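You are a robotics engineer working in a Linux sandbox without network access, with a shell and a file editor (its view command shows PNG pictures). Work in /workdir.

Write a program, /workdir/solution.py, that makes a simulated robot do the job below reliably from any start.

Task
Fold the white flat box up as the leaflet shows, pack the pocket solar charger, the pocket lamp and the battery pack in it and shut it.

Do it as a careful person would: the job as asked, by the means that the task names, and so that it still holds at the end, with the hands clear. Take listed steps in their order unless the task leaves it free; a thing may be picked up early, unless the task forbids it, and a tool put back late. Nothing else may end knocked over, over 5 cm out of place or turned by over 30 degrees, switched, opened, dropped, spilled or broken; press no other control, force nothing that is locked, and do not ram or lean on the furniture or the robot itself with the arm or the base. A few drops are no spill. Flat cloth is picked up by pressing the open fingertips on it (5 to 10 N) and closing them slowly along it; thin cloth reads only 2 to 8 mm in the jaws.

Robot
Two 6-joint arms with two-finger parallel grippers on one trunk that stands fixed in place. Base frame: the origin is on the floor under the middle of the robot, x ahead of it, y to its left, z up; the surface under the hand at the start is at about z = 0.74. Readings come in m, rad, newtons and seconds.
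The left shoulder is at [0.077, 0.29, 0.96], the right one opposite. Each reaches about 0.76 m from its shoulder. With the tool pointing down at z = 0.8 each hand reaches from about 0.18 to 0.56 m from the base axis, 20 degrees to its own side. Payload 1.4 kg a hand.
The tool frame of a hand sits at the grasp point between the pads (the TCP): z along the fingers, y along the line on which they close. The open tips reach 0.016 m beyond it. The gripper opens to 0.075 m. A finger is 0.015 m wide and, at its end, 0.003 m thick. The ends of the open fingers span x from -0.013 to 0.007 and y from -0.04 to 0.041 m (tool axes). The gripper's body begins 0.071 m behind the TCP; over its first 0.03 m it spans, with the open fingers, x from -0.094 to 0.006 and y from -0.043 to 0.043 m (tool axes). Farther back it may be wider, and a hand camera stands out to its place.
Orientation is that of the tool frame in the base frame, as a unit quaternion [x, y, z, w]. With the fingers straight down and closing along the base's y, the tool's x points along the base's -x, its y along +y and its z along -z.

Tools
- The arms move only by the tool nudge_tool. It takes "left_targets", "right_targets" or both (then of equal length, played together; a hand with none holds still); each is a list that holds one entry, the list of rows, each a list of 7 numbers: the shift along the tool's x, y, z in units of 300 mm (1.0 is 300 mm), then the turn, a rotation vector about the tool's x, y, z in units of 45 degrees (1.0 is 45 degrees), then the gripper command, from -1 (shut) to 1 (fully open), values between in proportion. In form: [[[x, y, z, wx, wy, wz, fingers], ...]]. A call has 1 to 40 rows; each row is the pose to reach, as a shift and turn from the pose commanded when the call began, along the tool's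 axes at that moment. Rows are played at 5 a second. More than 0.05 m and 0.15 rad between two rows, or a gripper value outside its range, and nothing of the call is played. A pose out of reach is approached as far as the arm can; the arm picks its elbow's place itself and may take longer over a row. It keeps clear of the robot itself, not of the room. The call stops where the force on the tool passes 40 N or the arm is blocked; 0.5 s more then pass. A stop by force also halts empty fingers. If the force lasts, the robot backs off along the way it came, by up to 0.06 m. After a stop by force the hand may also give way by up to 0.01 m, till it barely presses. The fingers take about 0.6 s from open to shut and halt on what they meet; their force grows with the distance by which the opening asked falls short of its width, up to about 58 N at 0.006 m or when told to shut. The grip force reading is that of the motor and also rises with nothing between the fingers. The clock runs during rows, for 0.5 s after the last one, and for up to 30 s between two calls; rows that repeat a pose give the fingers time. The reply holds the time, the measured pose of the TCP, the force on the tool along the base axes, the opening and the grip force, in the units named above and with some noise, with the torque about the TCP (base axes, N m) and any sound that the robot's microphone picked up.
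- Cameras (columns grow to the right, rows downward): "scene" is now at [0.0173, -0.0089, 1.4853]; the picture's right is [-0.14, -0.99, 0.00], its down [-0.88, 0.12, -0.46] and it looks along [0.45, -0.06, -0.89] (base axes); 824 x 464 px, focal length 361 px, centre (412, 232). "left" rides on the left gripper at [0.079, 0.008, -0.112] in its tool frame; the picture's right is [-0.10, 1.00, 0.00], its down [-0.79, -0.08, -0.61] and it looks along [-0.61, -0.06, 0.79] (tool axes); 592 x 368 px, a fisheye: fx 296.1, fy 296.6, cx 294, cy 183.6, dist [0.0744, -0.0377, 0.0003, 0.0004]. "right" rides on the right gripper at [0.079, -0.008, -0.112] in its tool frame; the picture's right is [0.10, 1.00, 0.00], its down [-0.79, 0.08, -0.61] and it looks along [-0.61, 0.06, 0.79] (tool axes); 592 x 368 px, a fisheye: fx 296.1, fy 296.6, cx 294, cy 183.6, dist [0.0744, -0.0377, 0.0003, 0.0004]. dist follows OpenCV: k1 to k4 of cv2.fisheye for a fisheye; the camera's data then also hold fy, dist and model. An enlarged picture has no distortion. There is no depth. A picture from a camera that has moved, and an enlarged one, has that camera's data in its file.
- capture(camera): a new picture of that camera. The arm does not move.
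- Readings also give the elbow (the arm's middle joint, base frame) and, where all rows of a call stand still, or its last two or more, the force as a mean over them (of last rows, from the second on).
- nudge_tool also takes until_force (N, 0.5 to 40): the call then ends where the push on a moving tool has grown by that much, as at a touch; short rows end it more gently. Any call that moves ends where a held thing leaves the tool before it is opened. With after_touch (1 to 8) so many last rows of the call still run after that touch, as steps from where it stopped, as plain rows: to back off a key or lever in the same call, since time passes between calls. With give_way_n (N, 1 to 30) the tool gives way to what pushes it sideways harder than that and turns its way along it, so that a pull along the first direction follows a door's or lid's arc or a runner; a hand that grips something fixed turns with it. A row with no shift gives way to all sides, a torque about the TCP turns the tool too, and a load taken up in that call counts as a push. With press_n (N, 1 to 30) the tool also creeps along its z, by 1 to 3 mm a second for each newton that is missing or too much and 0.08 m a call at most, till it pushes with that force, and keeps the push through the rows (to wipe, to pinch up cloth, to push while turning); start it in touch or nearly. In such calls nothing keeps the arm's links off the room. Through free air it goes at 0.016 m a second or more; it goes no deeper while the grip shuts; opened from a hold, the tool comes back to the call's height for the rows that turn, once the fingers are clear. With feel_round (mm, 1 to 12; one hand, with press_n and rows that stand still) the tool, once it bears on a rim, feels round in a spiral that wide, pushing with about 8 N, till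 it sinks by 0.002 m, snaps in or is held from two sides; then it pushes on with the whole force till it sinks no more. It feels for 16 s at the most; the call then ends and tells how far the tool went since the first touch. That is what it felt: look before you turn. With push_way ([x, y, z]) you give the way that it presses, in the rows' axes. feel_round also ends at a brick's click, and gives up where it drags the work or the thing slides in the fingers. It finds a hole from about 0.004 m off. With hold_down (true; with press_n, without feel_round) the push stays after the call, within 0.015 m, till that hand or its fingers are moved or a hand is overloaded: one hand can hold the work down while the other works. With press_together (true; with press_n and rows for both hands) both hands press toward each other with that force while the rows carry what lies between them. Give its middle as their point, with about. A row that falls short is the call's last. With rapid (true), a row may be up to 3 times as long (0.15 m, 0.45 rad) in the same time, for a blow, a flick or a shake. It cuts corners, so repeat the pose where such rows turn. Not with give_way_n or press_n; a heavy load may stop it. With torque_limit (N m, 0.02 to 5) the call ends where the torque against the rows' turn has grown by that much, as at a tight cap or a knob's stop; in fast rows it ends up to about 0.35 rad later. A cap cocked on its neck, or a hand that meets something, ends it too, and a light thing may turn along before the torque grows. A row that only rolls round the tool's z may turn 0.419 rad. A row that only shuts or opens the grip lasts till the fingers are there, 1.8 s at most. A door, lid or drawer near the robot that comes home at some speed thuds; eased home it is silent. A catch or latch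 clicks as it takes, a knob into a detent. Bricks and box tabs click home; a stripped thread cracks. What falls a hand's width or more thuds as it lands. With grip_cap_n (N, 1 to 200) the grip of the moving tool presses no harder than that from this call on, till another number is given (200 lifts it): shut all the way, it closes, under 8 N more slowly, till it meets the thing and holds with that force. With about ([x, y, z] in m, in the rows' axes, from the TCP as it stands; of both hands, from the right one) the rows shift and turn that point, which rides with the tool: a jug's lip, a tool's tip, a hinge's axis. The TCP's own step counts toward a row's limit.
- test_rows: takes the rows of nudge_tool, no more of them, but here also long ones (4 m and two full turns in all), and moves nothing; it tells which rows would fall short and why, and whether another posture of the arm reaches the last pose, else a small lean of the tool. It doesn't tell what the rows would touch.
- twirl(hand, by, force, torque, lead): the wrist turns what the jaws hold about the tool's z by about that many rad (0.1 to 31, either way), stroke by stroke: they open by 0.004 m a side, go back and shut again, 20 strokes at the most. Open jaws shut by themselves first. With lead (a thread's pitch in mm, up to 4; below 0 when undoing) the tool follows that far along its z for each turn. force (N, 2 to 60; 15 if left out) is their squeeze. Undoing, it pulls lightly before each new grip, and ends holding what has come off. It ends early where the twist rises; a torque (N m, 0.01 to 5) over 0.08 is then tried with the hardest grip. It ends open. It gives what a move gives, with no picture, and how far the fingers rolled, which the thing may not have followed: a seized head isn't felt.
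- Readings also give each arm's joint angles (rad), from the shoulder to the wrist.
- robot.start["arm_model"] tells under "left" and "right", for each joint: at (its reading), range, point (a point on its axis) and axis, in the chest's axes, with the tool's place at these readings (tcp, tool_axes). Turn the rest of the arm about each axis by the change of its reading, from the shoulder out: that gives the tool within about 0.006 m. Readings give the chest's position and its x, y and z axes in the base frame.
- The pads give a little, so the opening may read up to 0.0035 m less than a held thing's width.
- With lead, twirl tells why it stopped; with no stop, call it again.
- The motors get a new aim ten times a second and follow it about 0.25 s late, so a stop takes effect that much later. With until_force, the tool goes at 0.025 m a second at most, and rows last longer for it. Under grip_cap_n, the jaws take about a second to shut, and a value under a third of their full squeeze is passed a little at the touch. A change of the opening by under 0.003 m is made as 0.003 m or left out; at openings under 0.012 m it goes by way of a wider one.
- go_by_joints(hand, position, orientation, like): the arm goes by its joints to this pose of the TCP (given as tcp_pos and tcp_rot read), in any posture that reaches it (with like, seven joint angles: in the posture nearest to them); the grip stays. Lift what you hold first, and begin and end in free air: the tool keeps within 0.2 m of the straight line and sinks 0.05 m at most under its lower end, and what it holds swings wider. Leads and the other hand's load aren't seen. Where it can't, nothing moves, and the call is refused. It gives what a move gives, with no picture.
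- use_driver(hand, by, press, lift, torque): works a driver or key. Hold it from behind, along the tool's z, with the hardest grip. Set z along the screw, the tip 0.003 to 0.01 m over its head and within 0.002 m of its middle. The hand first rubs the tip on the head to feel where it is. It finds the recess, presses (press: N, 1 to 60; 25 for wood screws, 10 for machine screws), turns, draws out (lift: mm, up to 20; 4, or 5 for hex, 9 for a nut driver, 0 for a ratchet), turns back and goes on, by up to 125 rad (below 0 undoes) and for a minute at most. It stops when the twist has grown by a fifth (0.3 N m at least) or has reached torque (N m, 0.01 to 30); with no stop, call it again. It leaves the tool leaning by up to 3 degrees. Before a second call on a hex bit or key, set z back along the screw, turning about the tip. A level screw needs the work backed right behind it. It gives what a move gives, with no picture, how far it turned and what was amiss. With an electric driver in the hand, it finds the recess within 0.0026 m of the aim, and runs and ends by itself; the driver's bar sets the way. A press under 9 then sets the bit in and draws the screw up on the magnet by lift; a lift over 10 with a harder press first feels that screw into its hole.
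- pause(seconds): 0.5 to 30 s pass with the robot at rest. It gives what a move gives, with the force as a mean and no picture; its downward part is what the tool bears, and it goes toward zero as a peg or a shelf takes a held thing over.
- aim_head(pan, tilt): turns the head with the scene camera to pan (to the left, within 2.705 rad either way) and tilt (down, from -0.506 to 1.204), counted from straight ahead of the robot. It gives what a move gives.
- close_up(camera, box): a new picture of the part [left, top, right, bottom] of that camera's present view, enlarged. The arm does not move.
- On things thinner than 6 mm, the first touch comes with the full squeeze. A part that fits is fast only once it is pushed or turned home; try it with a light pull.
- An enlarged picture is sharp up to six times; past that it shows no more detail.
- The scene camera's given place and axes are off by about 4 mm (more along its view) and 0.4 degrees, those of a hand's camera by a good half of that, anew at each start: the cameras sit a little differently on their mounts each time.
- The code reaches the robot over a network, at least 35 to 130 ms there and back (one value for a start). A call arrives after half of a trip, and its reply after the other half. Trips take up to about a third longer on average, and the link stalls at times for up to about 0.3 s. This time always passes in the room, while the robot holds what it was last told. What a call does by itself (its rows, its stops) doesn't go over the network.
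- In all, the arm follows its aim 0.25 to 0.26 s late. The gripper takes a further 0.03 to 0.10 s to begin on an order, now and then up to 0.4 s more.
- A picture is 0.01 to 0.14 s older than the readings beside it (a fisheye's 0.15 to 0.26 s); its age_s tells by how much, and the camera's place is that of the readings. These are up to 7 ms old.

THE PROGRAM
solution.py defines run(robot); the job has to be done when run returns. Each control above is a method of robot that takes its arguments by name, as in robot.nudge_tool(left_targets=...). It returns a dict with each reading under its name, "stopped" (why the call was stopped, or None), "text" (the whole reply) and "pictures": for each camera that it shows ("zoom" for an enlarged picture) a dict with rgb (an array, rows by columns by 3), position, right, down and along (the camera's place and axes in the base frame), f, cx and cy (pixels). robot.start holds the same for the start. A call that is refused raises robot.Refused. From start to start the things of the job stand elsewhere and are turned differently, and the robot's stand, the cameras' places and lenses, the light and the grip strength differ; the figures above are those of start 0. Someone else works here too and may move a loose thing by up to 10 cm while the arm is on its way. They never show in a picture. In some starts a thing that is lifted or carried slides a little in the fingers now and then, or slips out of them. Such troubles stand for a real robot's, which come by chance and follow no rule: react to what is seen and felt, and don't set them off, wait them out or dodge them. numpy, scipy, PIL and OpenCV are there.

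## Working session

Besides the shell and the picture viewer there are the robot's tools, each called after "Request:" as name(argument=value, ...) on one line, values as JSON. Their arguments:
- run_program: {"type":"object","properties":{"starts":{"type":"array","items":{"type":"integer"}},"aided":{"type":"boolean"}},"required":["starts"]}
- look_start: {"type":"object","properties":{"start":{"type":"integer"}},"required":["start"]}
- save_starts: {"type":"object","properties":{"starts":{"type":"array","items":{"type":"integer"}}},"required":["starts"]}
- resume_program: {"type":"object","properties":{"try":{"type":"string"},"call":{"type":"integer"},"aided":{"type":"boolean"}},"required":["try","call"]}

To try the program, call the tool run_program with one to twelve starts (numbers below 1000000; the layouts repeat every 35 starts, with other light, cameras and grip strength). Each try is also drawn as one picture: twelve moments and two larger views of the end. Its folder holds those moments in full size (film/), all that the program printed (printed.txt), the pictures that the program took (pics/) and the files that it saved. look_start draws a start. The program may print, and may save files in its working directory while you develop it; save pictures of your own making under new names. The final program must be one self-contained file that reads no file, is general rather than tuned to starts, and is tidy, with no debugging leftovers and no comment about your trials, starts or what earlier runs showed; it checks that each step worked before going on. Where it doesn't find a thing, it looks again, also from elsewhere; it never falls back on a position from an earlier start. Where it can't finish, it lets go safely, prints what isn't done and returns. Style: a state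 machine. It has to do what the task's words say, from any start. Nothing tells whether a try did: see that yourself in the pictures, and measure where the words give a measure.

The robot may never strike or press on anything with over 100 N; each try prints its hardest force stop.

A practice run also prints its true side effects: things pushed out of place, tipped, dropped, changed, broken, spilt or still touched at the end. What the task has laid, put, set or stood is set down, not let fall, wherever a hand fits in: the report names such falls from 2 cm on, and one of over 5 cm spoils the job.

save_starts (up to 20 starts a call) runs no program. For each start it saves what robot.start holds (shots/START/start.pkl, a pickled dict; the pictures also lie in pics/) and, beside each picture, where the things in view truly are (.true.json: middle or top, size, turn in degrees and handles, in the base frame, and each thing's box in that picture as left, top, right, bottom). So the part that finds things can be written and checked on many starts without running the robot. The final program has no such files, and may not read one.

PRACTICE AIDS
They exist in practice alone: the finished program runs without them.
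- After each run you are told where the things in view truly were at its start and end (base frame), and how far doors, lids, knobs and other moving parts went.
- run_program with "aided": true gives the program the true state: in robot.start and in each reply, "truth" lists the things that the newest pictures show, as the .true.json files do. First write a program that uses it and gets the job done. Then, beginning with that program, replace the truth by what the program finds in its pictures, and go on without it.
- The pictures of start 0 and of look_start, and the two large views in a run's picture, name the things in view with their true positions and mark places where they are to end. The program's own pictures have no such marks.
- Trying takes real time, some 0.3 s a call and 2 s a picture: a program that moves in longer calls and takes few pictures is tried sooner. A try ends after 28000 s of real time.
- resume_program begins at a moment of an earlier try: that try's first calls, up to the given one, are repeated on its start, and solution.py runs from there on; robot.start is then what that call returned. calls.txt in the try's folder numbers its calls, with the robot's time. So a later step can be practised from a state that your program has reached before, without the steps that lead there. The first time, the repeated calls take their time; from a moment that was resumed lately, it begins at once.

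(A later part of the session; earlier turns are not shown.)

```bash
cd /workdir; cat parts/25_play.py parts/28_view.py parts/29_room.py
```

```text
def item_grip(size, tilt, back):
    """A grip across a thing that lies along its frame's x axis."""
    R, width = tool(180 * back, tilt), size[1]
    p = rz(180 * back) @ vec(9 - tilt / 4, 0, 4 + max(drop(R, 0) - 2, 0))
    take = [Beat([(p + up(75), R, width + 22), (p + up(40),)], settle=True),
            Beat([(p,)] + still(4, width - 5), step=12, jaws=(width - 4.5, width + 2.5))]
    return Grip(take, Way(p + up(28), R, width - 5),
                [Beat([(p + up(12),), (p + up(2),), ()], step=8), Beat(still(3, width + 7) + [(p + up(75),)], step=25)])


def drag_grip(size, heading, tilt):
    """Both fingertips pressed on top of a thing, to draw it over the table."""
    R = tool(heading, tilt)
    p = up(size[2] + drop(R, 10)) - 3 * R[:, 0] * (1, 1, 0)
    take = [Beat([(p + up(60), R, 10), (p + up(25),)], settle=True), Beat([(p + up(4),), (p, None, None, up(-6)), ], step=6)]
    return Grip(take, Way(p, R, 10, up(-6)), [Beat([(p,), (p + up(60),)], step=20)])


# ---------------------------------------------------------------------------------------------------- the hands

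class Hands(Body):
    """Plays skills, and finds ways through free air between them."""

    def __init__(self, robot):
        super().__init__(robot)
        self.room = None

    def sweep(self, hand, q, stops, gap):
        """Fingertip poses along which the joints turn evenly from stop to stop, never dipping between them."""
        arm, ways = self.arms[hand], []
        for stop in stops:
            goal, low = arm.posture(stop.p, stop.R)[0], min(arm.true_tip(q)[0][2], stop.p[2])
            for share in np.linspace(0, 1, int(abs(goal - q).max() / 0.12) + 2)[1:-1]:
                p, R = arm.true_tip(q + share * (goal - q))
                ways.append(Way(np.maximum(p, (-np.inf, -np.inf, low)), R, gap))
            ways.append(Way(stop.p, stop.R, gap))
            q = goal
        return ways

    def route(self, hand, goal, over=110):
        """The ways from where a hand is to a pose, over the things on the table and clear of the other arm."""
        arm, other = self.arms[hand], self.arms[OTHER[hand]].figure()
        here = arm.aim
        if np.linalg.norm((goal.p - here.p)[:2]) < 40 and np.linalg.norm(turn_of(here.R.T @ goal.R)) < 0.5:
            return [goal]
        ends = [Way(np.maximum(w.p, (-np.inf, -np.inf, over)), w.R) for w in (here, goal)]
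        ends = [high if arm.posture(high.p, high.R)[1] > 1 else w for high, w in zip(ends, (here, goal))]
        first, last = arm.posture(ends[0].p, here.R)[0], arm.posture(*ends[1][:2])[0]
        midways, best = [arm.true_tip(first + share * (last - first)) for share in (0.25, 0.75)], None
        detours = [[]] + [[Way(np.maximum(p, (-np.inf, -np.inf, over)) + up(rise) - pull * unit((p - arm.points[0]) * (1, 1, 0)), R)
                           for p, R in midways] for rise in (0, 60, 120) for pull in (50, 100, 0, 160, -50)] + [[arm.rest()]]
        for detour in detours:
            ways = [Way(ends[0].p, here.R)] + self.sweep(hand, first, detour + ends[1:], goal.gap)
            p, R = np.array([w.p for w in ways]), np.array([w.R for w in ways])
            _, joints, corners = arm.posture(p, R)
            balls = arm.balls(p, R, 50, corners)
            room = min(apart(balls, other).min() - 10, 10 * joints.min(),
                       self.room.clearance(balls).min() if self.room else np.inf)
            if best is None or room > best[0] + 3:
                best = room, ways
            if room > 12:
                break
        if best[0] < -15:
            raise Trouble("the %s hand finds no free way" % hand)
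        return best[1] + [goal]

    def go(self, hand, goal):
        self.move({hand: self.route(hand, goal)})
        self.arms[hand].parked = False

    def park(self, *hands):
        for hand in hands or HANDS:
            if not self.arms[hand].parked:
                self.go(hand, self.arms[hand].rest())
                self.arms[hand].parked = True

    def let_go(self):
        """Wherever the hands are: stop pushing, open what they hold and draw them back."""
        busy = {h: arm for h, arm in self.arms.items() if not arm.parked}
        for arm in busy.values():
            arm.restart()
        if busy:
            self.move({h: [Way(gap=max(arm.gap, arm.width + 24 * (arm.width > 0.8)))] * 4 for h, arm in busy.items()})
        for hand, arm in sorted(busy.items(), key=lambda item: -item[1].aim.p[2]):
            p, R = arm.aim[:2]
            if p[2] < 100:
                self.move({hand: [Way(p - 35 * R[:, 2]), Way((p - 35 * R[:, 2]) * (1, 1, 0) + up(max(p[2] + 35, 100)))]}, 20)

    def play(self, beats, worker, check=None):
        """Play a skill. The check is made as soon as a hand has settled over its work."""
        for beat in beats:
            if beat.until_click and self.clicks >= 2:
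                continue
            ways = {h: w for h, w in zip((worker, OTHER[worker]), beat.ways) if w}
            for hand, (first, *_) in ways.items():
                if self.arms[hand].parked:
                    self.go(hand, first)
            self.move(ways, beat.step)
            if beat.settle:
                self.settle(list(ways))
                if check:
                    check = check()
            if beat.wait:
                self.wait(beat.wait)
            hand = next(iter(ways))
            if beat.jaws and not beat.jaws[0] <= self.arms[hand].width <= beat.jaws[1]:
                raise Trouble("the %s jaws read %.1f mm" % (hand, self.arms[hand].width))
            if beat.leave:
                self.park(hand)


# ---------------------------------------------------------------------------------------------------- the cameras

class View:
    """A picture and its camera."""

    def __init__(self, picture):
        self.rgb = picture["rgb"]
        self.place = np.array(picture["position"]) * 1000 - TABLE
        u, _, v = np.linalg.svd(np.c_[picture["right"], picture["down"], picture["along"]])
        self.axes = u @ v
        self.focal = vec(picture["f"], picture.get("fy", picture["f"]))
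        self.centre = vec(picture["cx"], picture["cy"]) - 0.5
        self.fisheye = picture["dist"] if picture.get("model") == "fisheye" else None
        self.size = vec(*self.rgb.shape[1::-1])

    def at(self, place, axes):
        view = copy.copy(self)
        view.place, view.axes = place, axes
        return view

    def moved(self, by):
        return self.at(self.place + by[:3], turn(by[3:]) @ self.axes)

    def pixels(self, points):
        d = (points - self.place) @ self.axes
        if self.fisheye is None:
            return self.centre + self.focal * d[..., :2] / np.maximum(d[..., 2:], 1)
        r = np.linalg.norm(d[..., :2], axis=-1, keepdims=True)
        angle = np.minimum(np.arctan2(r, d[..., 2:]), 1.45)
        return self.centre + self.focal * d[..., :2] * self.bend(angle) / (r + 1e-9)

    def bend(self, angle):
        return angle * np.polyval([*self.fisheye[::-1], 1], angle ** 2)

    def ground(self, pixels, height=0):
        """The places at a height over the table that the pixels show."""
        rays = (pixels - self.centre) / self.focal
        if self.fisheye is not None:
            bent, angles = np.linalg.norm(rays, axis=-1, keepdims=True) + 1e-9, np.linspace(0, 1.4, 50)
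            rays = rays / bent * np.tan(np.interp(bent, self.bend(angles), angles))
        rays = np.insert(rays, 2, 1, -1) @ self.axes.T
        return self.place - rays * (self.place[2] - height) / np.minimum(rays[..., 2:], -0.05)

    def shade(self, points):
        """Where the points seem to lie on the table top."""
        return self.place + (points - self.place) * self.place[2] / (self.place[2] - points[..., 2:])

    def shows(self, pixels, border=4):
        return ((pixels > border) & (pixels < self.size - border)).all(-1)


def sample(image, pixels):
    rows = np.float32(pixels).reshape(len(pixels), -1, 2)
    values = cv2.remap(image, rows, None, cv2.INTER_LINEAR, borderMode=cv2.BORDER_REPLICATE)
    return values.reshape(pixels.shape[:-1] + image.shape[2:])


def paint(image, pixels, value):
    cv2.fillPoly(image, [np.int32(np.round(np.clip(pixels, -9999, 9999) * 16))], value, shift=4)
    return image


def paint_hull(image, pixels, value):
    return paint(image, cv2.convexHull(np.float32(pixels)), value)


def blank_rim():
    """Points along the edge of the flat blank and its slots, with their outward normals."""
    shapes = [panel.outline for panel in PANELS.values()] + SLOTS
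    card = np.zeros((1700, 2200), np.uint8)
    for shape in shapes:
        paint(card, (np.array(shape) + 170) * 5, int(shape not in SLOTS))
    rim = []
    for shape in map(np.array, shapes):
        for a, b in zip(shape, np.roll(shape, -1, 0)):
            n, across = int(np.linalg.norm(b - a) / 4), unit(b - a)[::-1] * (1, -1)
            for p, normal in itertools.product(np.linspace(a, b, 2 * n + 1)[1::2], (across, -across)):
                inside, *outside = sample(card, (p + 170 + np.outer((-1, 0.8, 2, 3, 4.2), normal)) * 5)
                if inside and not any(outside):
                    rim.append((*p, THICKNESS, *normal, 0))
    return np.hsplit(np.array(rim), 2)


RIM, RIM_NORMALS = blank_rim()


def edge_offsets(grey, pixels, normals, reach):
    """How far along each normal the card's edge lies, and whether there is one."""
    steps, white = np.arange(-reach - 2, reach + 2.1, 0.5), np.percentile(grey, 97)
    profile = sample(grey, pixels[:, None] + normals[:, None] * steps[:, None])
    fall = (profile[:, :-4] - profile[:, 4:]) * (profile[:, :-4] > 0.54 * white)
    best = np.clip(np.argmax(fall * (1 - 0.3 * (steps[2:-2] / reach) ** 2), 1), 1, fall.shape[1] - 2)
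    a, b, c = (fall[np.arange(len(best)), best + k] for k in (-1, 0, 1))
    return steps[best + 2] + 0.5 * np.clip(0.5 * (a - c) / np.minimum(a - 2 * b + c, -1e-3), -1, 1), b > 0.09 * white


def align(view, box, hidden, doubt, reaches, by=np.zeros(6)):
    """Move a camera until the blank's rim lies on its picture. Gives the move, its weight and the share that fits."""
    grey = cv2.GaussianBlur(np.float32(view.rgb.min(2)), (0, 0), 0.6)
    rim, outward = box.outer(RIM), RIM_NORMALS @ box.axes.T
    rim = rim - np.outer(((view.place - rim) * outward).sum(1) > 0, up(0.6 * THICKNESS))
    prior, steps = np.diag(np.repeat(doubt, 3) ** -2.0), np.repeat((0.1, 1e-4), 3)
    for reach in reaches:
        now = view.moved(by)
        pixels = now.pixels(rim)
        normals = (now.pixels(rim + np.cross(up(1), outward)) - pixels)[:, ::-1] * (-1, 1)
        normals /= np.linalg.norm(normals, axis=1, keepdims=True) + 1e-9
        offsets, found = edge_offsets(grey, pixels, normals, reach)
        seen = view.shows(pixels) & (sample(hidden, pixels) == 0)
        J = np.array([((view.moved(by + d).pixels(rim) - pixels) * normals).sum(1) for d in np.diag(steps)]).T / steps
        change = np.zeros(6)
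        for slack in (3, 3, 3, 1, 1, 1, 1, 1):
            miss = offsets - J @ change
            weights = (seen & found) / (1 + (miss / max(0.25 * slack * reach, 0.4)) ** 2) ** 2
            weight = J.T @ (J * weights[:, None])
            change = np.linalg.solve(weight + prior, J.T @ (weights * offsets) - prior @ by)
        by = by + change
    return by, weight + prior, (seen & found & (abs(miss) < 1)).sum() / max(seen.sum(), 0.3 * len(rim))


class Calibration:
    """Learns the errors of one arm's readings from its camera's pictures of the flat blank."""

    DOUBT = np.r_[np.radians((1, 1.5, 1.5, 3, 3, 3)), 12, 12, 8, np.radians((1, 1, 1)), 2, 2, 2.5, np.radians((.3, .3, .3))]
    SCATTER = np.r_[0.7, 0.7, 0.7, np.radians((0.2, 0.2, 0.2))]
    OWN_FINGERS = vec((9, -7, 2), (9, 7, 2), (9, 48, -85), (9, -48, -85), (-15, -7, 2), (-15, 7, 2), (-60, 30, -45), (-60, -30, -45))

    def __init__(self, arm, picture):
        view = View(picture)
        self.arm, self.sightings, self.tables = arm, [], []
        self.lens = view.at(arm.read_R.T @ (view.place - arm.read_p) - TIP, arm.read_R.T @ view.axes)
        corners = self.lens.pixels(self.OWN_FINGERS)
        corners = np.r_[corners, corners * (1, 0) + (0, view.size[1])]
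        self.hidden = paint_hull(np.zeros(view.rgb.shape[:2], np.uint8), corners, 1)

    def camera(self, q, errors):
        p, R = self.arm.true_tip(q, errors)
        return p + R @ (self.lens.place + errors[12:15]), R @ turn(errors[15:]) @ self.lens.axes

    def miss(self, q, errors, place, axes):
        p, R = self.camera(q, errors)
        return np.r_[p - place, turn_of(R @ axes.T)]

    def forget(self):
        self.sightings, self.tables = [], []
        self.adopt(np.zeros(18))

    def adopt(self, errors):
        self.arm.errors = errors
        self.arm.aim = Way(*self.arm.true_tip(self.arm.q), *self.arm.aim[2:])

    def poses(self, box, room, other, count=9):
        """Poses that show much of the blank and together tell the most about the errors, nearest first."""
        draw, arm = np.random.default_rng(0).uniform, self.arm
        p = box.origin + draw((-250, -330, 80), (200, 330, 170), (12000, 3))
        R = Rotation.from_euler("XZY", draw((-45, 0, -15), (45, 360, 45), p.shape), True).as_matrix() @ rx(180)
        q, joints, corners = arm.posture(p, R)
        balls = arm.balls(p, R, 0, corners)
        good = np.flatnonzero((joints > 6) & (room.clearance(balls) > 35) & (balls[..., 2].min(1) > 60))
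        good = good[apart(balls[good], other) > 50]
        rim = (box.outer(RIM[::8]) - p[good, None]) @ R[good]
        pixels = self.lens.pixels(rim)
        seen = self.lens.shows(pixels, 15) & (sample(self.hidden, pixels) == 0)
        good = good[np.argsort(-(seen * np.minimum(1, 330 / np.linalg.norm(rim - self.lens.place, axis=-1)) ** 2).sum(1))[:120]]
        slopes = {i: np.array([self.miss(q[i], e, *self.camera(q[i], np.zeros(18))) for e in np.diag(self.DOUBT / 100)])
                  * 100 / self.SCATTER for i in good}
        known, chosen = np.eye(18), []
        while slopes and len(chosen) < count:
            chosen.append(max(slopes, key=lambda i: np.linalg.slogdet(known + slopes[i] @ slopes[i].T)[1]))
            slope = slopes.pop(chosen[-1])
            known += slope @ slope.T
        here = arm.q
        while chosen:
            i = min(chosen, key=lambda i: abs(q[i] - here).max())
            here = q[i]
            chosen.remove(i)
            yield Way(p[i], R[i], 0)

    def view(self, picture):
        """The picture from where the camera truly was, and the joints' readings at that time."""
        view = View(picture)
        R = view.axes @ self.lens.axes.T
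        q = self.arm.inverse(view.place - R @ (self.lens.place + TIP), R, self.arm.read_q)[0]
        return view.at(*self.camera(q, self.arm.errors)), q

    def add(self, picture, box):
        view, q = self.view(picture)
        turns = itertools.product((0, -0.07, 0.07), (0, -0.07, 0.07)) if len(self.sightings) < 3 else [(0, 0)]
        fits = [align(view, box, self.hidden, (30, 0.15), (30, 22, 15, 10, 6, 4, 2.5, 2),
                      np.r_[0, 0, 0, view.axes[:, :2] @ start]) for start in turns]
        by, weight, share = max(fits, key=lambda fit: fit[2])
        if share > 0.45:
            view, spread = view.moved(by), np.linalg.inv(weight) + np.diag(self.SCATTER ** 2)
            self.sightings.append((q, view.place, view.axes, np.linalg.inv(np.linalg.cholesky(spread))))
            self.adopt(optimize.least_squares(self.misses, self.arm.errors / self.DOUBT, loss="soft_l1").x * self.DOUBT)
            self.tables.append(colours(view, box)[0])

    def misses(self, scaled):
        return np.concatenate([scaled] + [whiten @ self.miss(q, scaled * self.DOUBT, place, axes)
                                          for q, place, axes, whiten in self.sightings])


# ---------------------------------------------------------------------------------------------------- the room

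CELL, CORNER = 5, vec(-100, -1000)
PLAN = np.stack(np.meshgrid(np.arange(-100, 1000, CELL), np.arange(-1000, 600, CELL), 0.0, indexing="ij"), -1)[:, :, 0]
PLATFORM = vec((170, -410, 125), (170, 410, 125), (-200, 410, 125), (-200, -410, 125))


def cells(points):
    """Places as pixels of a picture of the table from above."""
    return (points[..., 1::-1] - CORNER[::-1]) / CELL


def lookup(field, points):
    i = np.clip(np.int32((points[..., :2] - CORNER) / CELL + 0.5), 0, np.array(field.shape[:2]) - 1)
    return field[i[..., 0], i[..., 1]]


def empty_plan():
    return np.zeros(PLAN.shape[:2], np.uint8)


def distance_from(mask):
    return cv2.distanceTransform(np.uint8(mask == 0), cv2.DIST_L2, 5) * CELL


def tones(rgb, blur=0.8):
    """The logarithm of the brightness, and how much bluer than red each pixel is."""
    r, g, b = np.moveaxis(np.log(cv2.GaussianBlur(np.float32(rgb), (0, 0), blur) + 8), -1, 0)
    return np.stack([(r + g + b) / 3, b - r], -1)


class Room:
    """The table top, and the things on and behind it that must not be touched."""

    LAYER, TALLEST = 20, 280

    def __init__(self, sights, loose):
        bare = np.any([sight.bare_table() for sight in sights], 0)
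        eye, movable = sights[0].view, empty_plan()
        self.in_view = distance_from(~sights[0].in_view())
        for shape in loose:
            paint_hull(movable, cells(eye.shade(shape)), 1)
        movable = distance_from(movable) < 13
        covered = paint_hull(empty_plan(), cells(eye.shade(PLATFORM)), 1) > 0
        solid = ndimage.binary_opening(bare, np.ones((4, 4)))
        labels, _ = ndimage.label(solid | movable)
        hull = cv2.convexHull(np.float32(PLAN[solid & np.isin(labels, labels[movable])][:, :2]))[:, 0]
        top = paint(empty_plan(), cells(hull), 1)
        self.inside = distance_from(1 - top) - distance_from(top)
        behind = np.zeros_like(bare)
        for a, b in zip(hull, np.roll(hull, -1, 0)):
            outward = unit(b - a)[::-1] * (1, -1)
            if outward @ unit(a + b) > 0.75 and np.linalg.norm(b - a) > 60:
                behind |= (PLAN[..., :2] - a) @ outward > 0
        bare = ndimage.binary_dilation(bare) | movable | covered
        self.taken = column = ~bare & ((self.inside > 12) | behind)
        layers = []
        for z in range(0, 2 * self.TALLEST, self.LAYER):
            layers.append(column & (z <= self.TALLEST))
            column = column & ~lookup(bare, eye.shade(PLAN + up(z + self.LAYER / 2)))
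        self.space = ndimage.distance_transform_edt(~np.stack(layers, -1), (CELL, CELL, self.LAYER)).astype(np.float32)

    def distance(self, points):
        i = np.clip(np.int32((points - (*CORNER, 0)) / (CELL, CELL, self.LAYER) + 0.5), 0, np.array(self.space.shape) - 1)
        return self.space[i[..., 0], i[..., 1], i[..., 2]]

    def clearance(self, balls, push=0):
        """The room that an arm has to the things, the robot's platform and the table."""
        balls, radii = balls[..., :Arm.BELOW_ELBOW, :], Arm.RADII[:Arm.BELOW_ELBOW]
        platform = np.linalg.norm(np.maximum(balls[..., ::2] - PLATFORM[0, ::2], 0), axis=-1) - 2 * push
        room = (np.minimum(platform, self.distance(balls)) - radii).min(-1)
        return np.minimum(room, 2 * ((balls[..., 2] - radii)[..., Arm.FINGERS:Arm.HAND].min(-1) - 3))
```

```bash
cd /workdir; cat parts/30_plan.py
```

```text
# ---------------------------------------------------------------------------------------------------- the planning

def solid(points, radii=0):
    """Balls as rows of x, y, z and radius."""
    return np.c_[points, np.broadcast_to(radii, len(points))]


class Task:
    """A skill given to one hand, with the poses that stand for it when places are compared."""

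    def __init__(self, beats, worker, grip=None):
        self.beats, self.worker, self.grip, self.failures = beats, worker, grip, 0
        self.hands = (worker, OTHER[worker])
        self.poses, self.pairs = ([], []), set()
        last, index = [Way(), Way()], [None, None]
        for beat in beats:
            for i in range(max(map(len, beat.ways))):
                for role, ways in enumerate(beat.ways):
                    if i < len(ways):
                        last[role] = follow(last[role], ways[i])
                        index[role] = self.keep(role, last[role])
                if None not in index:
                    self.pairs.add(tuple(index))
            if beat.leave:
                index[0 if beat.ways[0] else 1] = None
        self.balls = np.concatenate([solid(Arm.hand(*way[:3]), Arm.RADII[:Arm.HAND]) for way in sum(self.poses, [])])

    def keep(self, role, way):
        for i, known in enumerate(self.poses[role]):
            if np.linalg.norm(known.p - way.p) < 14 and np.trace(known.R.T @ way.R) > 1 + 2 * cosd(7):
                if np.linalg.norm(way.force) > np.linalg.norm(known.force):
                    self.poses[role][i] = known._replace(force=way.force)
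                return i
        self.poses[role].append(way)
        return len(self.poses[role]) - 1

    def gap_to(self, places, points):
        """For many places: the least room between the hands and some points."""
        return (KDTree(points).query(placed(np.atleast_2d(places), self.balls[:, :3]))[0] - self.balls[:, 3]).min(1)

    def low_balls(self, frame):
        low = self.balls[self.balls[:, 2] - self.balls[:, 3] < 26]
        return solid(frame.outer(low[:, :3]), low[:, 3])

    def ease(self, arms, room, places, least=0):
        """For many places: the degrees left to the joints' limits, or less where room is short. Rough under least."""
        ease, alive, spin = np.full(len(places), 20.0), np.arange(len(places)), spins(places)

        def tip(way):
            return spin[alive] @ way.p + places[alive] * (1, 1, 0), spin[alive] @ way.R

        def joints(role, way):
            return arms[self.hands[role]].posture(*tip(way))[1]

        def figure(role, way):
            arm, pose = arms[self.hands[role]], tip(way)
            return arm.balls(*pose, way.gap, arm.posture(*pose)[2])

        def elbow_room(role, way):
            space = room.clearance(figure(role, way), np.linalg.norm(way.force)) / 2
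            return np.minimum(space, lookup(room.inside, tip(way)[0]) / 2 + 2) if way.force[2] < -2.5 else space

        def between_arms(a, b):
            return apart(figure(0, self.poses[0][a]), figure(1, self.poses[1][b])) / 2 - 3

        everyone = [(role, way) for role in (0, 1) for way in self.poses[role]]
        for test, cases in ((joints, [case for k in range(4) for case in everyone[k::4]]), (elbow_room, everyone),
                            (between_arms, self.pairs)):
            for case in cases:
                if len(alive):
                    ease[alive] = np.minimum(ease[alive], test(*case))
                    alive = alive[ease[alive] > least]
        return ease - 3 * self.failures


def tasks_of(skills):
    return [Task(beats, hand) for beats in skills for hand in HANDS]


def grip_tasks(grips):
    return [Task(grip.take + grip.let, hand, grip) for grip in grips for hand in HANDS]


def box_grips(angles):
    """The ways to hold the box in its present shape."""
    standing = [side for side, name in SIDES.items() if angles[name + " side"] > 68]
    flat = [side for side, name in SIDES.items() if angles[name + " side"] < 14]
    return side_grips(standing) + ear_grips(flat) + (front_grips() if angles["front wall"] > 80 else [])


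def grid(*axes):
    return np.stack(np.meshgrid(*axes, indexing="ij"), -1).astype(float)


def swept(shapes, balls=()):
    """The distance of each cell of the plan from some outlines and balls."""
    mask = empty_plan()
    for shape in shapes:
        paint_hull(mask, cells(shape), 1)
    for ball in balls:
        cv2.circle(mask, tuple(np.int32(cells(ball[:3]).round()).tolist()), int(round(ball[3] / CELL)), 1, -1)
    return distance_from(mask)


class Planner:
    """Chooses skills, places for the box with the hauls that lead there, and places for things in the way."""

    ENOUGH, GOOD = 1.5, 5
    TAKE, STEP_SERVED, THING_IN_THE_WAY = 9, 22, 25

    def __init__(self, arms, eyes):
        self.arms, self.eyes, self.room = arms, eyes, eyes.room

    def ease(self, task, places, least=0):
        return task.ease(self.arms, self.room, np.atleast_2d(places), least)

    def best_ease(self, tasks, places):
        ease = np.zeros(len(places))
        for task in tasks:
            poor = np.flatnonzero(ease < 2 * self.GOOD)
            if len(poor):
                ease[poor] = np.maximum(ease[poor], self.ease(task, places[poor], self.GOOD - 2))
        return ease

    def things(self):
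        """The outlines of the things that still lie on the table."""
        return {name: frame.outer(block(ITEMS[name].size)) for name, frame in self.eyes.items.items()
                if not self.eyes.in_tray(frame)}

    def touched(self, task, frame):
        return [name for name, points in self.things().items() if task.gap_to(frame.pose, points)[0] < 5]

    def pick(self, tasks, frame):
        """The best of some tasks at one place, or None."""
        rated = [(self.ease(task, frame.pose)[0], task) for task in tasks]
        rated = [(min(ease, 14) + ease / 10 - 7 * len(self.touched(task, frame)), task) for ease, task in rated
                 if ease >= self.ENOUGH]
        return max(rated, key=lambda r: r[0])[1] if rated else None

    def margins(self, places):
        """How far the box keeps from other things and from the platform, and its middle from the table's edge."""
        points = placed(places, footprint(self.eyes.angles))
        middle = placed(places, [(u, v, 0) for u in (-20, 95) for v in (-55, 55)])
        return np.stack([self.room.distance(points).min(1) - 16, points[..., 0].min(1) - 175,
                         lookup(self.room.inside, middle).min(1) - 15], -1)

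    def crowding(self, places, margin):
        """How many things lie within a margin of the box."""
        middle = Frame(450, -200, 0)
        near = swept([middle.outer(outline) for outline in outlines(self.eyes.angles).values()]) < margin
        count, spin = np.zeros(len(places)), spins(places)
        for points in self.things().values():
            count += lookup(near, middle.outer((points[::2] - (places * (1, 1, 0))[:, None]) @ spin)).any(1)
        return count

    def haul_costs(self, mesh, start, grips):
        """Seconds to each place of a mesh, and the way back from it. Layer 0 is the box let go, the others held."""
        places, size = mesh.reshape(-1, 3), mesh[..., 0].size
        margins = self.margins(places)
        allowed = np.flatnonzero((margins >= np.minimum(margins[start] - 3, 0)).all(1))
        toll, index = np.zeros(size), np.arange(size).reshape(mesh.shape[:3])
        toll[allowed] = 3 * self.crowding(places[allowed], 10) - np.minimum(margins[allowed], 0).sum(1) / 10
        edges = [([start], [start], [1])]
        for layer, task in enumerate(grips, 1):
            ease = np.zeros(size)
            ease[allowed] = self.ease(task, places[allowed])
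            held = np.flatnonzero(ease > self.ENOUGH)
            strain = np.maximum(2 * self.GOOD - ease, 0)
            if not len(held):
                continue
            touches = task.gap_to(places[held], np.concatenate([[up(-99)], *self.things().values()])) < 5
            edges.append((held, held + layer * size, self.TAKE + strain[held] + self.THING_IN_THE_WAY * touches))
            for shift in list(itertools.product((-1, 0, 1), repeat=3))[:13]:
                beside = np.roll(index, shift, (0, 1, 2)).ravel()[held]
                ok = (ease[beside] > self.ENOUGH) & (abs(places[beside] - places[held])[:, :2].max(1) < 21)
                a, b = held[ok], beside[ok]
                cost = np.linalg.norm(vec(0.2, 0.2, 0.35) * shift) + (toll + strain / 10)[[a, b]].mean(0)
                edges.append((a + layer * size, b + layer * size, cost))
        a, b, cost = map(np.concatenate, zip(*edges))
        graph = sparse.csr_matrix((cost, (a, b)), shape=[size * (len(grips) + 1)] * 2)
        cost, back = dijkstra(graph, directed=False, indices=start, return_predecessors=True)
        return cost[:size] - np.minimum(margins, 0).sum(1), back

    def hauls(self, stages):
        """Hauls to a place that serves the first stage, and as many of the next as pays. Gives them and the tasks.

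        A stage is a list of steps in free order, and a step a list of tasks to choose from.
        """
        pose, grips = self.eyes.box.pose, grip_tasks(box_grips(self.eyes.angles))
        mesh = grid(np.arange(220, 640, 20) + (pose[0] + 10) % 20 - 10, np.arange(-460, 260, 20) + (pose[1] + 10) % 20 - 10,
                    np.arange(-180, 180, 10) + (pose[2] + 180) % 10)
        places = mesh.reshape(-1, 3)
        start = np.linalg.norm(places - pose, axis=1).argmin()
        cost, back = self.haul_costs(mesh, start, grips)
        cost[start] = np.inf
        alive = np.flatnonzero(np.isfinite(cost))
        cost[alive] += self.THING_IN_THE_WAY * self.crowding(places[alive], 30)
        worth = np.full(len(places), -np.inf)
        for k, stage in enumerate(stages):
            eases = np.array([self.best_ease(tasks, places[alive]) for tasks in stage])
            served = eases > self.GOOD - 2
            gain = (served * (self.STEP_SERVED / len(stage) ** 0.5 - 2.5 * np.maximum(2 * self.GOOD - eases, 0))).sum(0)
            worth[alive] = worth[alive] + gain if k else np.where(served.any(0), gain - cost[alive], -np.inf)
            alive = alive[served.all(0)]
            if not len(alive):
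                break
        if not np.isfinite(worth.max()):
            raise Trouble("no place for the box is within reach")
        nodes = [worth.argmax()]
        while nodes[0] != start:
            nodes.insert(0, back[nodes[0]])
        legs = [(grips[layer - 1], places[np.array(list(leg)) % len(places)])
                for layer, leg in itertools.groupby(nodes, lambda node: node // len(places)) if layer]
        end = Frame(*places[nodes[-1]])
        return legs, [task for stage in stages[:2] for tasks in stage for task in [self.pick(tasks, end)] if task]

    def sweep(self, legs, tasks, frame):
        """The distance of each cell from what some hauls, and then some tasks, pass over."""
        frames = [frame] + [Frame(*pose) for _, path in legs for pose in fine_path(path)]
        balls = [task.low_balls(Frame(*path[end])) for task, path in legs for end in (0, -1)]
        balls += [task.low_balls(frames[-1]) for task in tasks]
        shapes = [f.outer(outline) for f in frames for outline in outlines(self.eyes.angles).values()]
        return swept(shapes, np.concatenate(balls) if balls else ())

    def in_the_way(self, legs, tasks):
        """The things that the first of some hauls, or else the first of some tasks, would touch."""
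        if not legs:
            under = self.sweep([], [], self.eyes.box) == 0
            return self.touched(tasks[0], self.eyes.box) + [n for n, p in self.things().items() if lookup(under, p).any()]
        (task, path), there = legs[0], self.sweep([], [], self.eyes.box)
        passed, end = self.sweep(legs[:1], [], self.eyes.box), self.sweep([], [], Frame(*path[-1]))
        return [name for name, points in self.things().items()
                if lookup(passed, points).min() < min(9, lookup(there, points).min() - 2) or lookup(end, points).min() < 15
                or name in self.touched(task, self.eyes.box)]

    def clutter(self, name):
        """Points on the other things and on the box's raised panels."""
        card = self.eyes.box.outer(footprint(self.eyes.angles))
        return np.concatenate([card[card[:, 2] > 8], [up(-99)]] + [p for n, p in self.things().items() if n != name])

    def takes(self, name, tasks):
        """Those of some grips that can take a thing where it lies, each with its ease."""
        frame, clutter = self.eyes.items[name], self.clutter(name)
        rated = [(min(self.ease(task, frame.pose)[0], 2 * task.gap_to(frame.pose, clutter)[0] + 8), task) for task in tasks]
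        return [(ease, task) for ease, task in rated if ease >= self.ENOUGH]

    def shift(self, name, keep_clear):
        """A grip for a thing and a place for it, from which it is easily taken and which is out of the way."""
        size, frame = ITEMS[name].size, self.eyes.items[name]
        others = swept([self.eyes.box.outer(o) for o in outlines(self.eyes.angles).values()]
                       + [points for n, points in self.things().items() if n != name])
        lifts = grip_tasks([item_grip(size, tilt, back) for tilt in (0, 15, 30, -15, 42) for back in (0, 1)])
        drags = grip_tasks([drag_grip(size, heading, tilt) for tilt in (25, 48) for heading in range(0, 360, 20)])
        best = -np.inf, None, None
        for tasks, yaws in ((lifts, np.arange(-180, 180, 30)), (drags, frame.pose[2:])):
            places = grid(np.arange(220, 700, 20), np.arange(-640, 340, 20), yaws).reshape(-1, 3)
            points = placed(places, block(size))
            fit = np.min([lookup(self.room.inside, points) - 12, lookup(self.room.in_view, points) - 12,
                          self.room.distance(points) - 25, lookup(others, points) - 24], 0).min(1) > 0
            if tasks is drags:
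                for share in np.linspace(0.2, 1, 9):
                    on_way = placed(frame.pose + share * (places - frame.pose), block(size))
                    fit &= np.minimum(lookup(others, on_way), self.room.distance(on_way)).min(1) > 8
            places, points = places[fit], points[fit]
            if not len(places):
                continue
            handy, clutter = np.zeros(len(places)), self.clutter(name)
            for task in lifts[:12]:
                ease = self.ease(task, places) - 1.5 * task.grip.slant() / 15
                better = np.flatnonzero(ease > np.minimum(handy, 8) + 0.5)
                better = better[task.gap_to(places[better], clutter) > 6] if len(better) else better
                handy[better] = ease[better]
            worth = (np.minimum(lookup(keep_clear, points).min(1), 60) - 100 * (lookup(keep_clear, points).min(1) < 16)
                     + np.minimum(np.linalg.norm(places[:, :2] - (420, -40), axis=1), 400) / 6
                     - np.linalg.norm(places[:, :2] - frame.pose[:2], axis=1) / 50 + 5 * np.minimum(handy, 8) - 60 * (handy < 3))
            for ease, task in self.takes(name, tasks):
                ease = np.minimum(self.ease(task, places), ease)
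                rating = np.where((ease > self.ENOUGH) & (task.gap_to(places, clutter) > 3), worth + 3 * np.minimum(ease, 8), -np.inf)
                rating -= 20 * (tasks is drags) + task.grip.slant() / 3
                if rating.max() > best[0]:
                    best = rating.max(), task, Frame(*places[rating.argmax()])
        if best[1] is None:
            raise Trouble("the %s cannot be moved" % name)
        return best[1:]


def fine_path(path):
    """The poses of a haul, with its corners rounded and at most five degrees between them."""
    path = np.c_[path[:, :2], np.degrees(np.unwrap(np.radians(path[:, 2])))]
    middles = (path[:-1] + path[1:]) / 2
    corners = (middles[:-1] + 2 * path[1:-1] + middles[1:]) / 4
    return np.array([path[0], *(pose for pair in zip(middles, [*corners, path[-1]]) for pose in pair)])
```

```bash
cd /workdir; cat parts/40_see.py
```

```text
# ---------------------------------------------------------------------------------------------------- the seeing

def cut_edges():
    """For the panels whose corrugated edge shows when they stand: points on that edge and their outward normals."""
    edges = {}
    for name, panel in PANELS.items():
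        if name.split()[-1] in ("side", "ear", "wing", "flap"):
            outline, points = np.array(panel.outline), []
            for a, b in zip(outline, np.roll(outline, -1, 0)):
                outward = unit(b - a)[::-1] * (1, -1)
                outward *= np.sign(outward @ (a - outline.mean(0)))
                if outward @ np.cross((*panel.axis, 0), up(-1))[:2] > -0.5 and not (name.endswith("side") and abs(outward[0]) > 0.5):
                    n = int(np.linalg.norm(b - a) / 3)
                    points += [(*p, THICKNESS / 2, *outward, 0) for p in np.linspace(a, b, 2 * n + 1)[1::2]]
            edges[name] = np.hsplit(np.array(points), 2)
    return edges


CUT_EDGES = cut_edges()
FACES = {name: np.array([(*p, z) for z in (0.8, THICKNESS) for p in panel.outline]) for name, panel in PANELS.items()}


def climb(score, x, steps, rounds):
    """The best place near x, by ever smaller steps along each axis."""
    x, steps, best = np.array(x, float), np.array(steps, float), score(x)
    for _ in range(rounds):
        for _ in range(5):
            before = best
            for step in np.r_[np.diag(steps), -np.diag(steps)]:
                value = score(x + step)
                if value > best:
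                    x, best = x + step, value
            if best == before:
                break
        steps /= 2
    return x, best


def box_candidates(view, angles, count=3):
    """Poses at which the box, a bright shape on dark ground, fits the picture best."""
    pixels = view.pixels(PLAN)
    light = cv2.copyMakeBorder(sample(tones(view.rgb), pixels)[..., 0], 60, 60, 60, 60, cv2.BORDER_REPLICATE)
    shapes, fits = outlines(angles).values(), []
    for yaw in range(-180, 180, 5):
        shape = np.zeros((121, 121), np.uint8)
        for outline in shapes:
            paint(shape, (outline @ rz(yaw).T)[:, 1::-1] / CELL + 60, 1)
        ring = cv2.dilate(shape, np.ones((7, 7))) - shape
        lining = shape - cv2.erode(shape, np.ones((7, 7)))
        fit = cv2.matchTemplate(light, np.float32(lining / lining.sum() - ring / ring.sum()), cv2.TM_CCORR)
        fit *= view.shows(pixels) & (np.linalg.norm(PLAN, axis=-1) < 900)
        fits.append((fit.max(), *PLAN.reshape(-1, 3)[fit.argmax(), :2], yaw))
    chosen = []
    for _, *pose in sorted(fits, reverse=True):
        if all(abs(wrap(pose[2] - other[2])) > 25 for other in chosen):
            chosen.append(pose)
    return chosen[:count]


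def colours(view, box):
    """The tones of the table around the flat blank, and those of the blank."""
    picture = tones(view.rgb)
    ring, lining = (view.pixels(box.outer(RIM + k * RIM_NORMALS)) for k in (16, -12))
    around = sample(picture, ring[view.shows(ring)])
    table = np.median(around[around[:, 1] >= np.percentile(around[:, 1], 35)], 0)
    return table, np.median(sample(picture, lining[view.shows(lining)]), 0)


def item_candidates(view, table, hidden, name):
    """The places where something of a thing's colour and shape lies in full view, and how well each fits."""
    item, found = ITEMS[name], []
    own, corners = np.array(item.colour, bool), block(item.size, -1)
    balanced = view.rgb * np.exp(vec(1, 0, -1) * (table[1] - 0.1) / 2 - table[0])
    vivid = balanced[..., own].min(-1) - balanced[..., ~own].max(-1) > item.strength
    mask = cv2.morphologyEx(np.uint8(vivid & (hidden == 0)), cv2.MORPH_CLOSE, np.ones((5, 5)))
    for outline in cv2.findContours(mask, cv2.RETR_EXTERNAL, cv2.CHAIN_APPROX_SIMPLE)[0]:
        hull = np.float32(cv2.convexHull(outline)[:, 0])
        middle, sides, yaw = cv2.minAreaRect(np.float32(view.ground(hull, item.size[2] / 2)[:, :2]))
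        if not 0.3 < sides[0] * sides[1] / (item.size[0] * item.size[1]) < 2.2 or not view.shows(hull, 1).all():
            continue

        def overlap(pose):
            model = cv2.convexHull(np.float32(view.pixels(Frame(*pose).outer(corners))))
            shared = cv2.intersectConvexConvex(model, hull)[0]
            return shared / (cv2.contourArea(model) + cv2.contourArea(hull) - shared)

        pose, fit = max((climb(overlap, (*middle, yaw + spin), (4, 4, 8), 5) for spin in (0, 90)), key=lambda f: f[1])
        found.append((Frame(*pose), fit))
    return found


class Sight:
    """A picture of the head camera, read for where it shows card and where bare table."""

    def __init__(self, view, table, white, arms, room):
        self.view, self.table, self.white = view, table, white
        self.hidden = np.zeros(view.rgb.shape[:2], np.uint8)
        for balls in arms:
            sizes = (Arm.RADII + 14) * view.focal[0] / np.maximum((balls - view.place) @ view.axes[:, 2], 50)
            for pixel, size in zip(np.clip(view.pixels(balls), -9999, 9999), sizes):
                cv2.circle(self.hidden, tuple(map(int, pixel)), int(size), 1, -1)
        paint_hull(self.hidden, view.pixels(np.maximum(PLATFORM, (60, -np.inf, 0))), 1)
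        clear = self.hidden == 0
        if room:
            ground = view.ground(np.stack(np.meshgrid(*map(np.arange, view.size)), -1))
            clear &= lookup((room.inside > 5) & (distance_from(room.taken) > 5), ground)
        light, blue = np.moveaxis((tones(view.rgb) - table) / (white - table), -1, 0)
        self.card = np.float32(np.clip(4 * np.maximum(light, 0.85 * blue) - 2.1, -1, 1) * clear)
        brown = white[1] - tones(view.rgb, 1.3)[..., 1]
        self.brown = np.float32(np.clip(brown / 0.25, 0, 1) * (brown < 0.8) * (self.hidden == 0))

    def ignore(self, items):
        for name, frame in items.items():
            for image in (self.card, self.brown):
                paint_hull(image, self.view.pixels(frame.outer(block(ITEMS[name].size, 4))), 0)
        return self

    def in_view(self):
        pixels = self.view.pixels(PLAN)
        return self.view.shows(pixels) & (sample(self.hidden, pixels) == 0)

    def bare_table(self):
        """The cells of the plan that have the table's colour."""
        light, blue = np.moveaxis(sample(tones(self.view.rgb, 1.2), self.view.pixels(PLAN)) - self.table, -1, 0)
        contrast = self.table[1] - self.white[1]
        return self.in_view() & (-0.7 < light) & (light < 0.36) & (-0.42 * contrast < blue) & (blue < 0.16)

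    def silhouette(self, frame, moves):
        mask = np.zeros(self.card.shape, np.uint8)
        for name, face in FACES.items():
            paint_hull(mask, self.view.pixels(frame.outer(face @ moves[name][0].T + moves[name][1])), 1)
        return mask

    def score(self, pose, moves):
        """Square millimetres of card under the model, less those of table, plus its cut edges that are seen."""
        frame, view = Frame(*pose), self.view
        mask = self.silhouette(frame, moves)
        area = cv2.mean(self.card, mask)[0] * cv2.countNonZero(mask) * ((frame.origin - view.place) @ view.axes[:, 2] / view.focal[0]) ** 2
        points = frame.outer(np.concatenate([p @ moves[name][0].T + moves[name][1] for name, (p, _) in CUT_EDGES.items()]))
        normals = np.concatenate([n @ moves[name][0].T for name, (_, n) in CUT_EDGES.items()]) @ frame.axes.T
        facing = np.clip(2 * normals @ unit(view.place - frame.origin), 0, 1)
        return area + 24 * facing @ sample(self.brown, view.pixels(points))

    def agreement(self, pose, angles):
        """The share of the band along the model's outline that looks as it should."""
        mask = self.silhouette(Frame(*pose), hinges(angles))
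        band = (cv2.dilate(mask, np.ones((13, 13))) > cv2.erode(mask, np.ones((13, 13)))) & (self.card != 0)
        return np.mean((self.card[band] > 0) == (mask[band] > 0)) if band.sum() > 600 else np.nan

    def place_box(self, pose, angles, coarse=8):
        moves = hinges(angles)
        return climb(lambda x: self.score(x, moves), pose, (coarse, coarse, coarse / 3), int(np.log2(coarse)) + 2)

    def fit_box(self, pose, guesses, free):
        """The pose and the free angles that fit best, starting from the best of some guesses at the angles."""
        (pose, _), angles = max(((self.place_box(pose, angles), angles) for angles in guesses), key=lambda fit: fit[0][1])
        for name in free:
            trials = ({**angles, name: angle} for angle in (angles[name], *range(0, 130, 3)))
            angles = max(trials, key=lambda trial: self.score(pose, hinges(trial)) - 0.5 * abs(trial[name] - angles[name]))
        x, _ = climb(lambda x: self.score(x[:3], hinges({**angles, **dict(zip(free, x[3:]))})),
                     (*pose, *(angles[name] for name in free)), (2, 2, 0.7, *[4] * len(free)), 3)
        return x[:3], {**angles, **dict(zip(free, x[3:]))}


class Eyes:
    """The head camera, and what it has last seen of the box and the three things."""

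    GAZES = ((-0.3, 1.1), (0.25, 1.1), (-0.85, 1.1), (-0.3, 0.85))

    def __init__(self, hands):
        self.hands, self.correction, self.gaze = hands, np.zeros((2, 3)), None
        self.wide = self.colours = self.room = self.box = None
        self.angles, self.items = dict(FLAT), {}

    def view(self, picture):
        view = View(picture)
        return view.moved((self.correction @ view.axes.T).ravel())

    def sight(self, picture, arms=None):
        return Sight(self.view(picture), *self.colours, arms or self.hands.figures(), self.room)

    def capture(self, gaze):
        if gaze != self.gaze:
            self.hands.call("aim_head", pan=gaze[0], tilt=gaze[1])
        self.gaze, self.wide = gaze, self.hands.call("capture", camera="scene")["pictures"]["scene"]
        return self.wide

    def close_up(self, points, margin):
        wide = self.view(self.wide)
        pixels = wide.pixels(np.concatenate([points + (x, y, 0) for x in (-margin, margin) for y in (-margin, margin)]))
        half = wide.size * np.clip((np.ptp(pixels, axis=0) / wide.size).max(), 0.2, 1) / 2
        middle = np.clip((pixels.min(0) + pixels.max(0)) / 2, half, wide.size - half)
        box = [int(edge) for edge in (*(middle - half), *(middle + half))]
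        return self.sight(self.hands.call("close_up", camera="scene", box=box)["pictures"]["zoom"])

    def find_blank(self):
        """Find the flat blank anew. Its known shape also tells how the camera sits on its mount."""
        for gaze in self.GAZES:
            wide, fits = self.view(self.capture(gaze)), []
            for pose in box_candidates(wide, FLAT):
                self.colours = colours(wide, Frame(*pose))
                sight = self.sight(self.wide)
                pose = sight.place_box(pose, FLAT)[0]
                fits.append((sight.agreement(pose, FLAT), *pose))
            for _, *pose in sorted(np.nan_to_num(fits).tolist(), reverse=True):
                self.box = Frame(*pose)
                self.colours = colours(wide, self.box)
                sight = self.close_up(self.box.outer(RIM), 25)
                self.box = Frame(*sight.place_box(pose, FLAT, 4)[0])
                by, _, share = align(sight.view, self.box, sight.hidden, (6, 0.01), (12, 8, 4, 2.5, 2))
                if share > 0.7:
                    self.correction = self.correction + by.reshape(2, 3) @ sight.view.axes
                    return
        raise Trouble("the flat box is not to be seen")

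    def loose(self):
        """The outlines of what may be moved."""
        return ([self.box.outer(outline) for outline in outlines(self.angles).values()]
                + [frame.outer(block(ITEMS[name].size)) for name, frame in self.items.items()])

    def in_tray(self, frame):
        return (abs(self.box.inner(frame.outer(block((60, 25, 0))))[:, :2]) < (54, 97)).all()

    def spot(self, sight, names, least):
        """Note where the sight shows the things, and return those that it does not show."""
        missing = []
        for name in names:
            expected = self.items.get(name, self.box).origin
            found = [(fit - np.linalg.norm(frame.origin - expected) / 1000, frame)
                     for frame, fit in item_candidates(sight.view, sight.table, sight.hidden, name)
                     if fit > (0.4 if self.in_tray(frame) else least) and np.linalg.norm(frame.origin - expected) < 600]
            if found:
                self.items[name] = max(found, key=lambda f: f[0])[1]
            else:
                missing.append(name)
        return missing

    def find_items(self, names):
        """Look closely where the things were, then over the whole table, then in other directions."""
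        def missing_from_close(names):
            known = [self.items[name].origin for name in names if name in self.items]
            return self.spot(self.close_up(np.array(known), 70), names, 0.8) if known else names

        names = missing_from_close(names)
        for gaze in (self.gaze, *self.GAZES):
            if names:
                self.spot(self.sight(self.capture(gaze)), names, 0.7)
                names = missing_from_close(names)
        if names:
            raise Trouble("the %s is not to be seen" % names[0])

    def fit(self, pose, guesses, free):
        sight = self.close_up(Frame(*pose).outer(np.concatenate([footprint(angles) for angles in guesses])), 25)
        pose, angles = sight.ignore(self.items).fit_box(pose, guesses, free)
        return sight, pose, angles

    def find_box(self, guesses, free):
        """Fit the box's pose and free angles where it was, or else wherever it is. Gives the sight that showed it."""
        sight, pose, angles = self.fit(self.box.pose, guesses, free)
        for gaze in (self.gaze, *self.GAZES, None):
            if sight.agreement(pose, angles) > 0.85:
                self.box, self.angles = Frame(*pose[:2], wrap(pose[2])), angles
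                return sight
            if gaze:
                wide = self.sight(self.capture(gaze)).ignore(self.items)
                starts = [(start, angles) for angles in guesses for start in box_candidates(wide.view, angles)]
                starts += [(self.box.pose + (x, y, 0), guesses[0]) for x in (-60, 0, 60) for y in (-60, 0, 60)]
                pose = max((wide.place_box(*start) for start in starts), key=lambda fit: fit[1])[0]
                sight, pose, angles = self.fit(pose, guesses, free)
        raise Trouble("the box is not to be seen")

    def confirm_box(self):
        """With the hands over the box, see that it still lies where it was."""
        sight = self.close_up(self.box.outer(footprint(self.angles)), 25).ignore(self.items)
        if sight.agreement(self.box.pose, self.angles) < 0.72:
            raise Trouble("the box has moved")

    def confirm_item(self, name, calibration):
        """With a hand over a thing, see through that hand's camera just where it lies."""
        hand, frame = calibration.arm.name, self.items[name]
        view, _ = calibration.view(self.hands.call("capture", camera=hand)["pictures"][hand])
        near = [(fit, seen) for seen, fit in item_candidates(view, np.median(calibration.tables, 0), calibration.hidden, name)
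                if fit > 0.6 and np.linalg.norm(seen.origin - frame.origin) < 16]
        if not near:
            raise Trouble("the %s has moved" % name)
        fit, seen = max(near, key=lambda found: found[0])
        spin = wrap(2 * (seen.pose[2] - frame.pose[2])) / 2
        if abs(spin) > 15 and fit > 0.85:
            raise Trouble("the %s has been turned" % name)
        return Frame(*seen.pose[:2], frame.pose[2] + spin) if fit > 0.85 else frame
```

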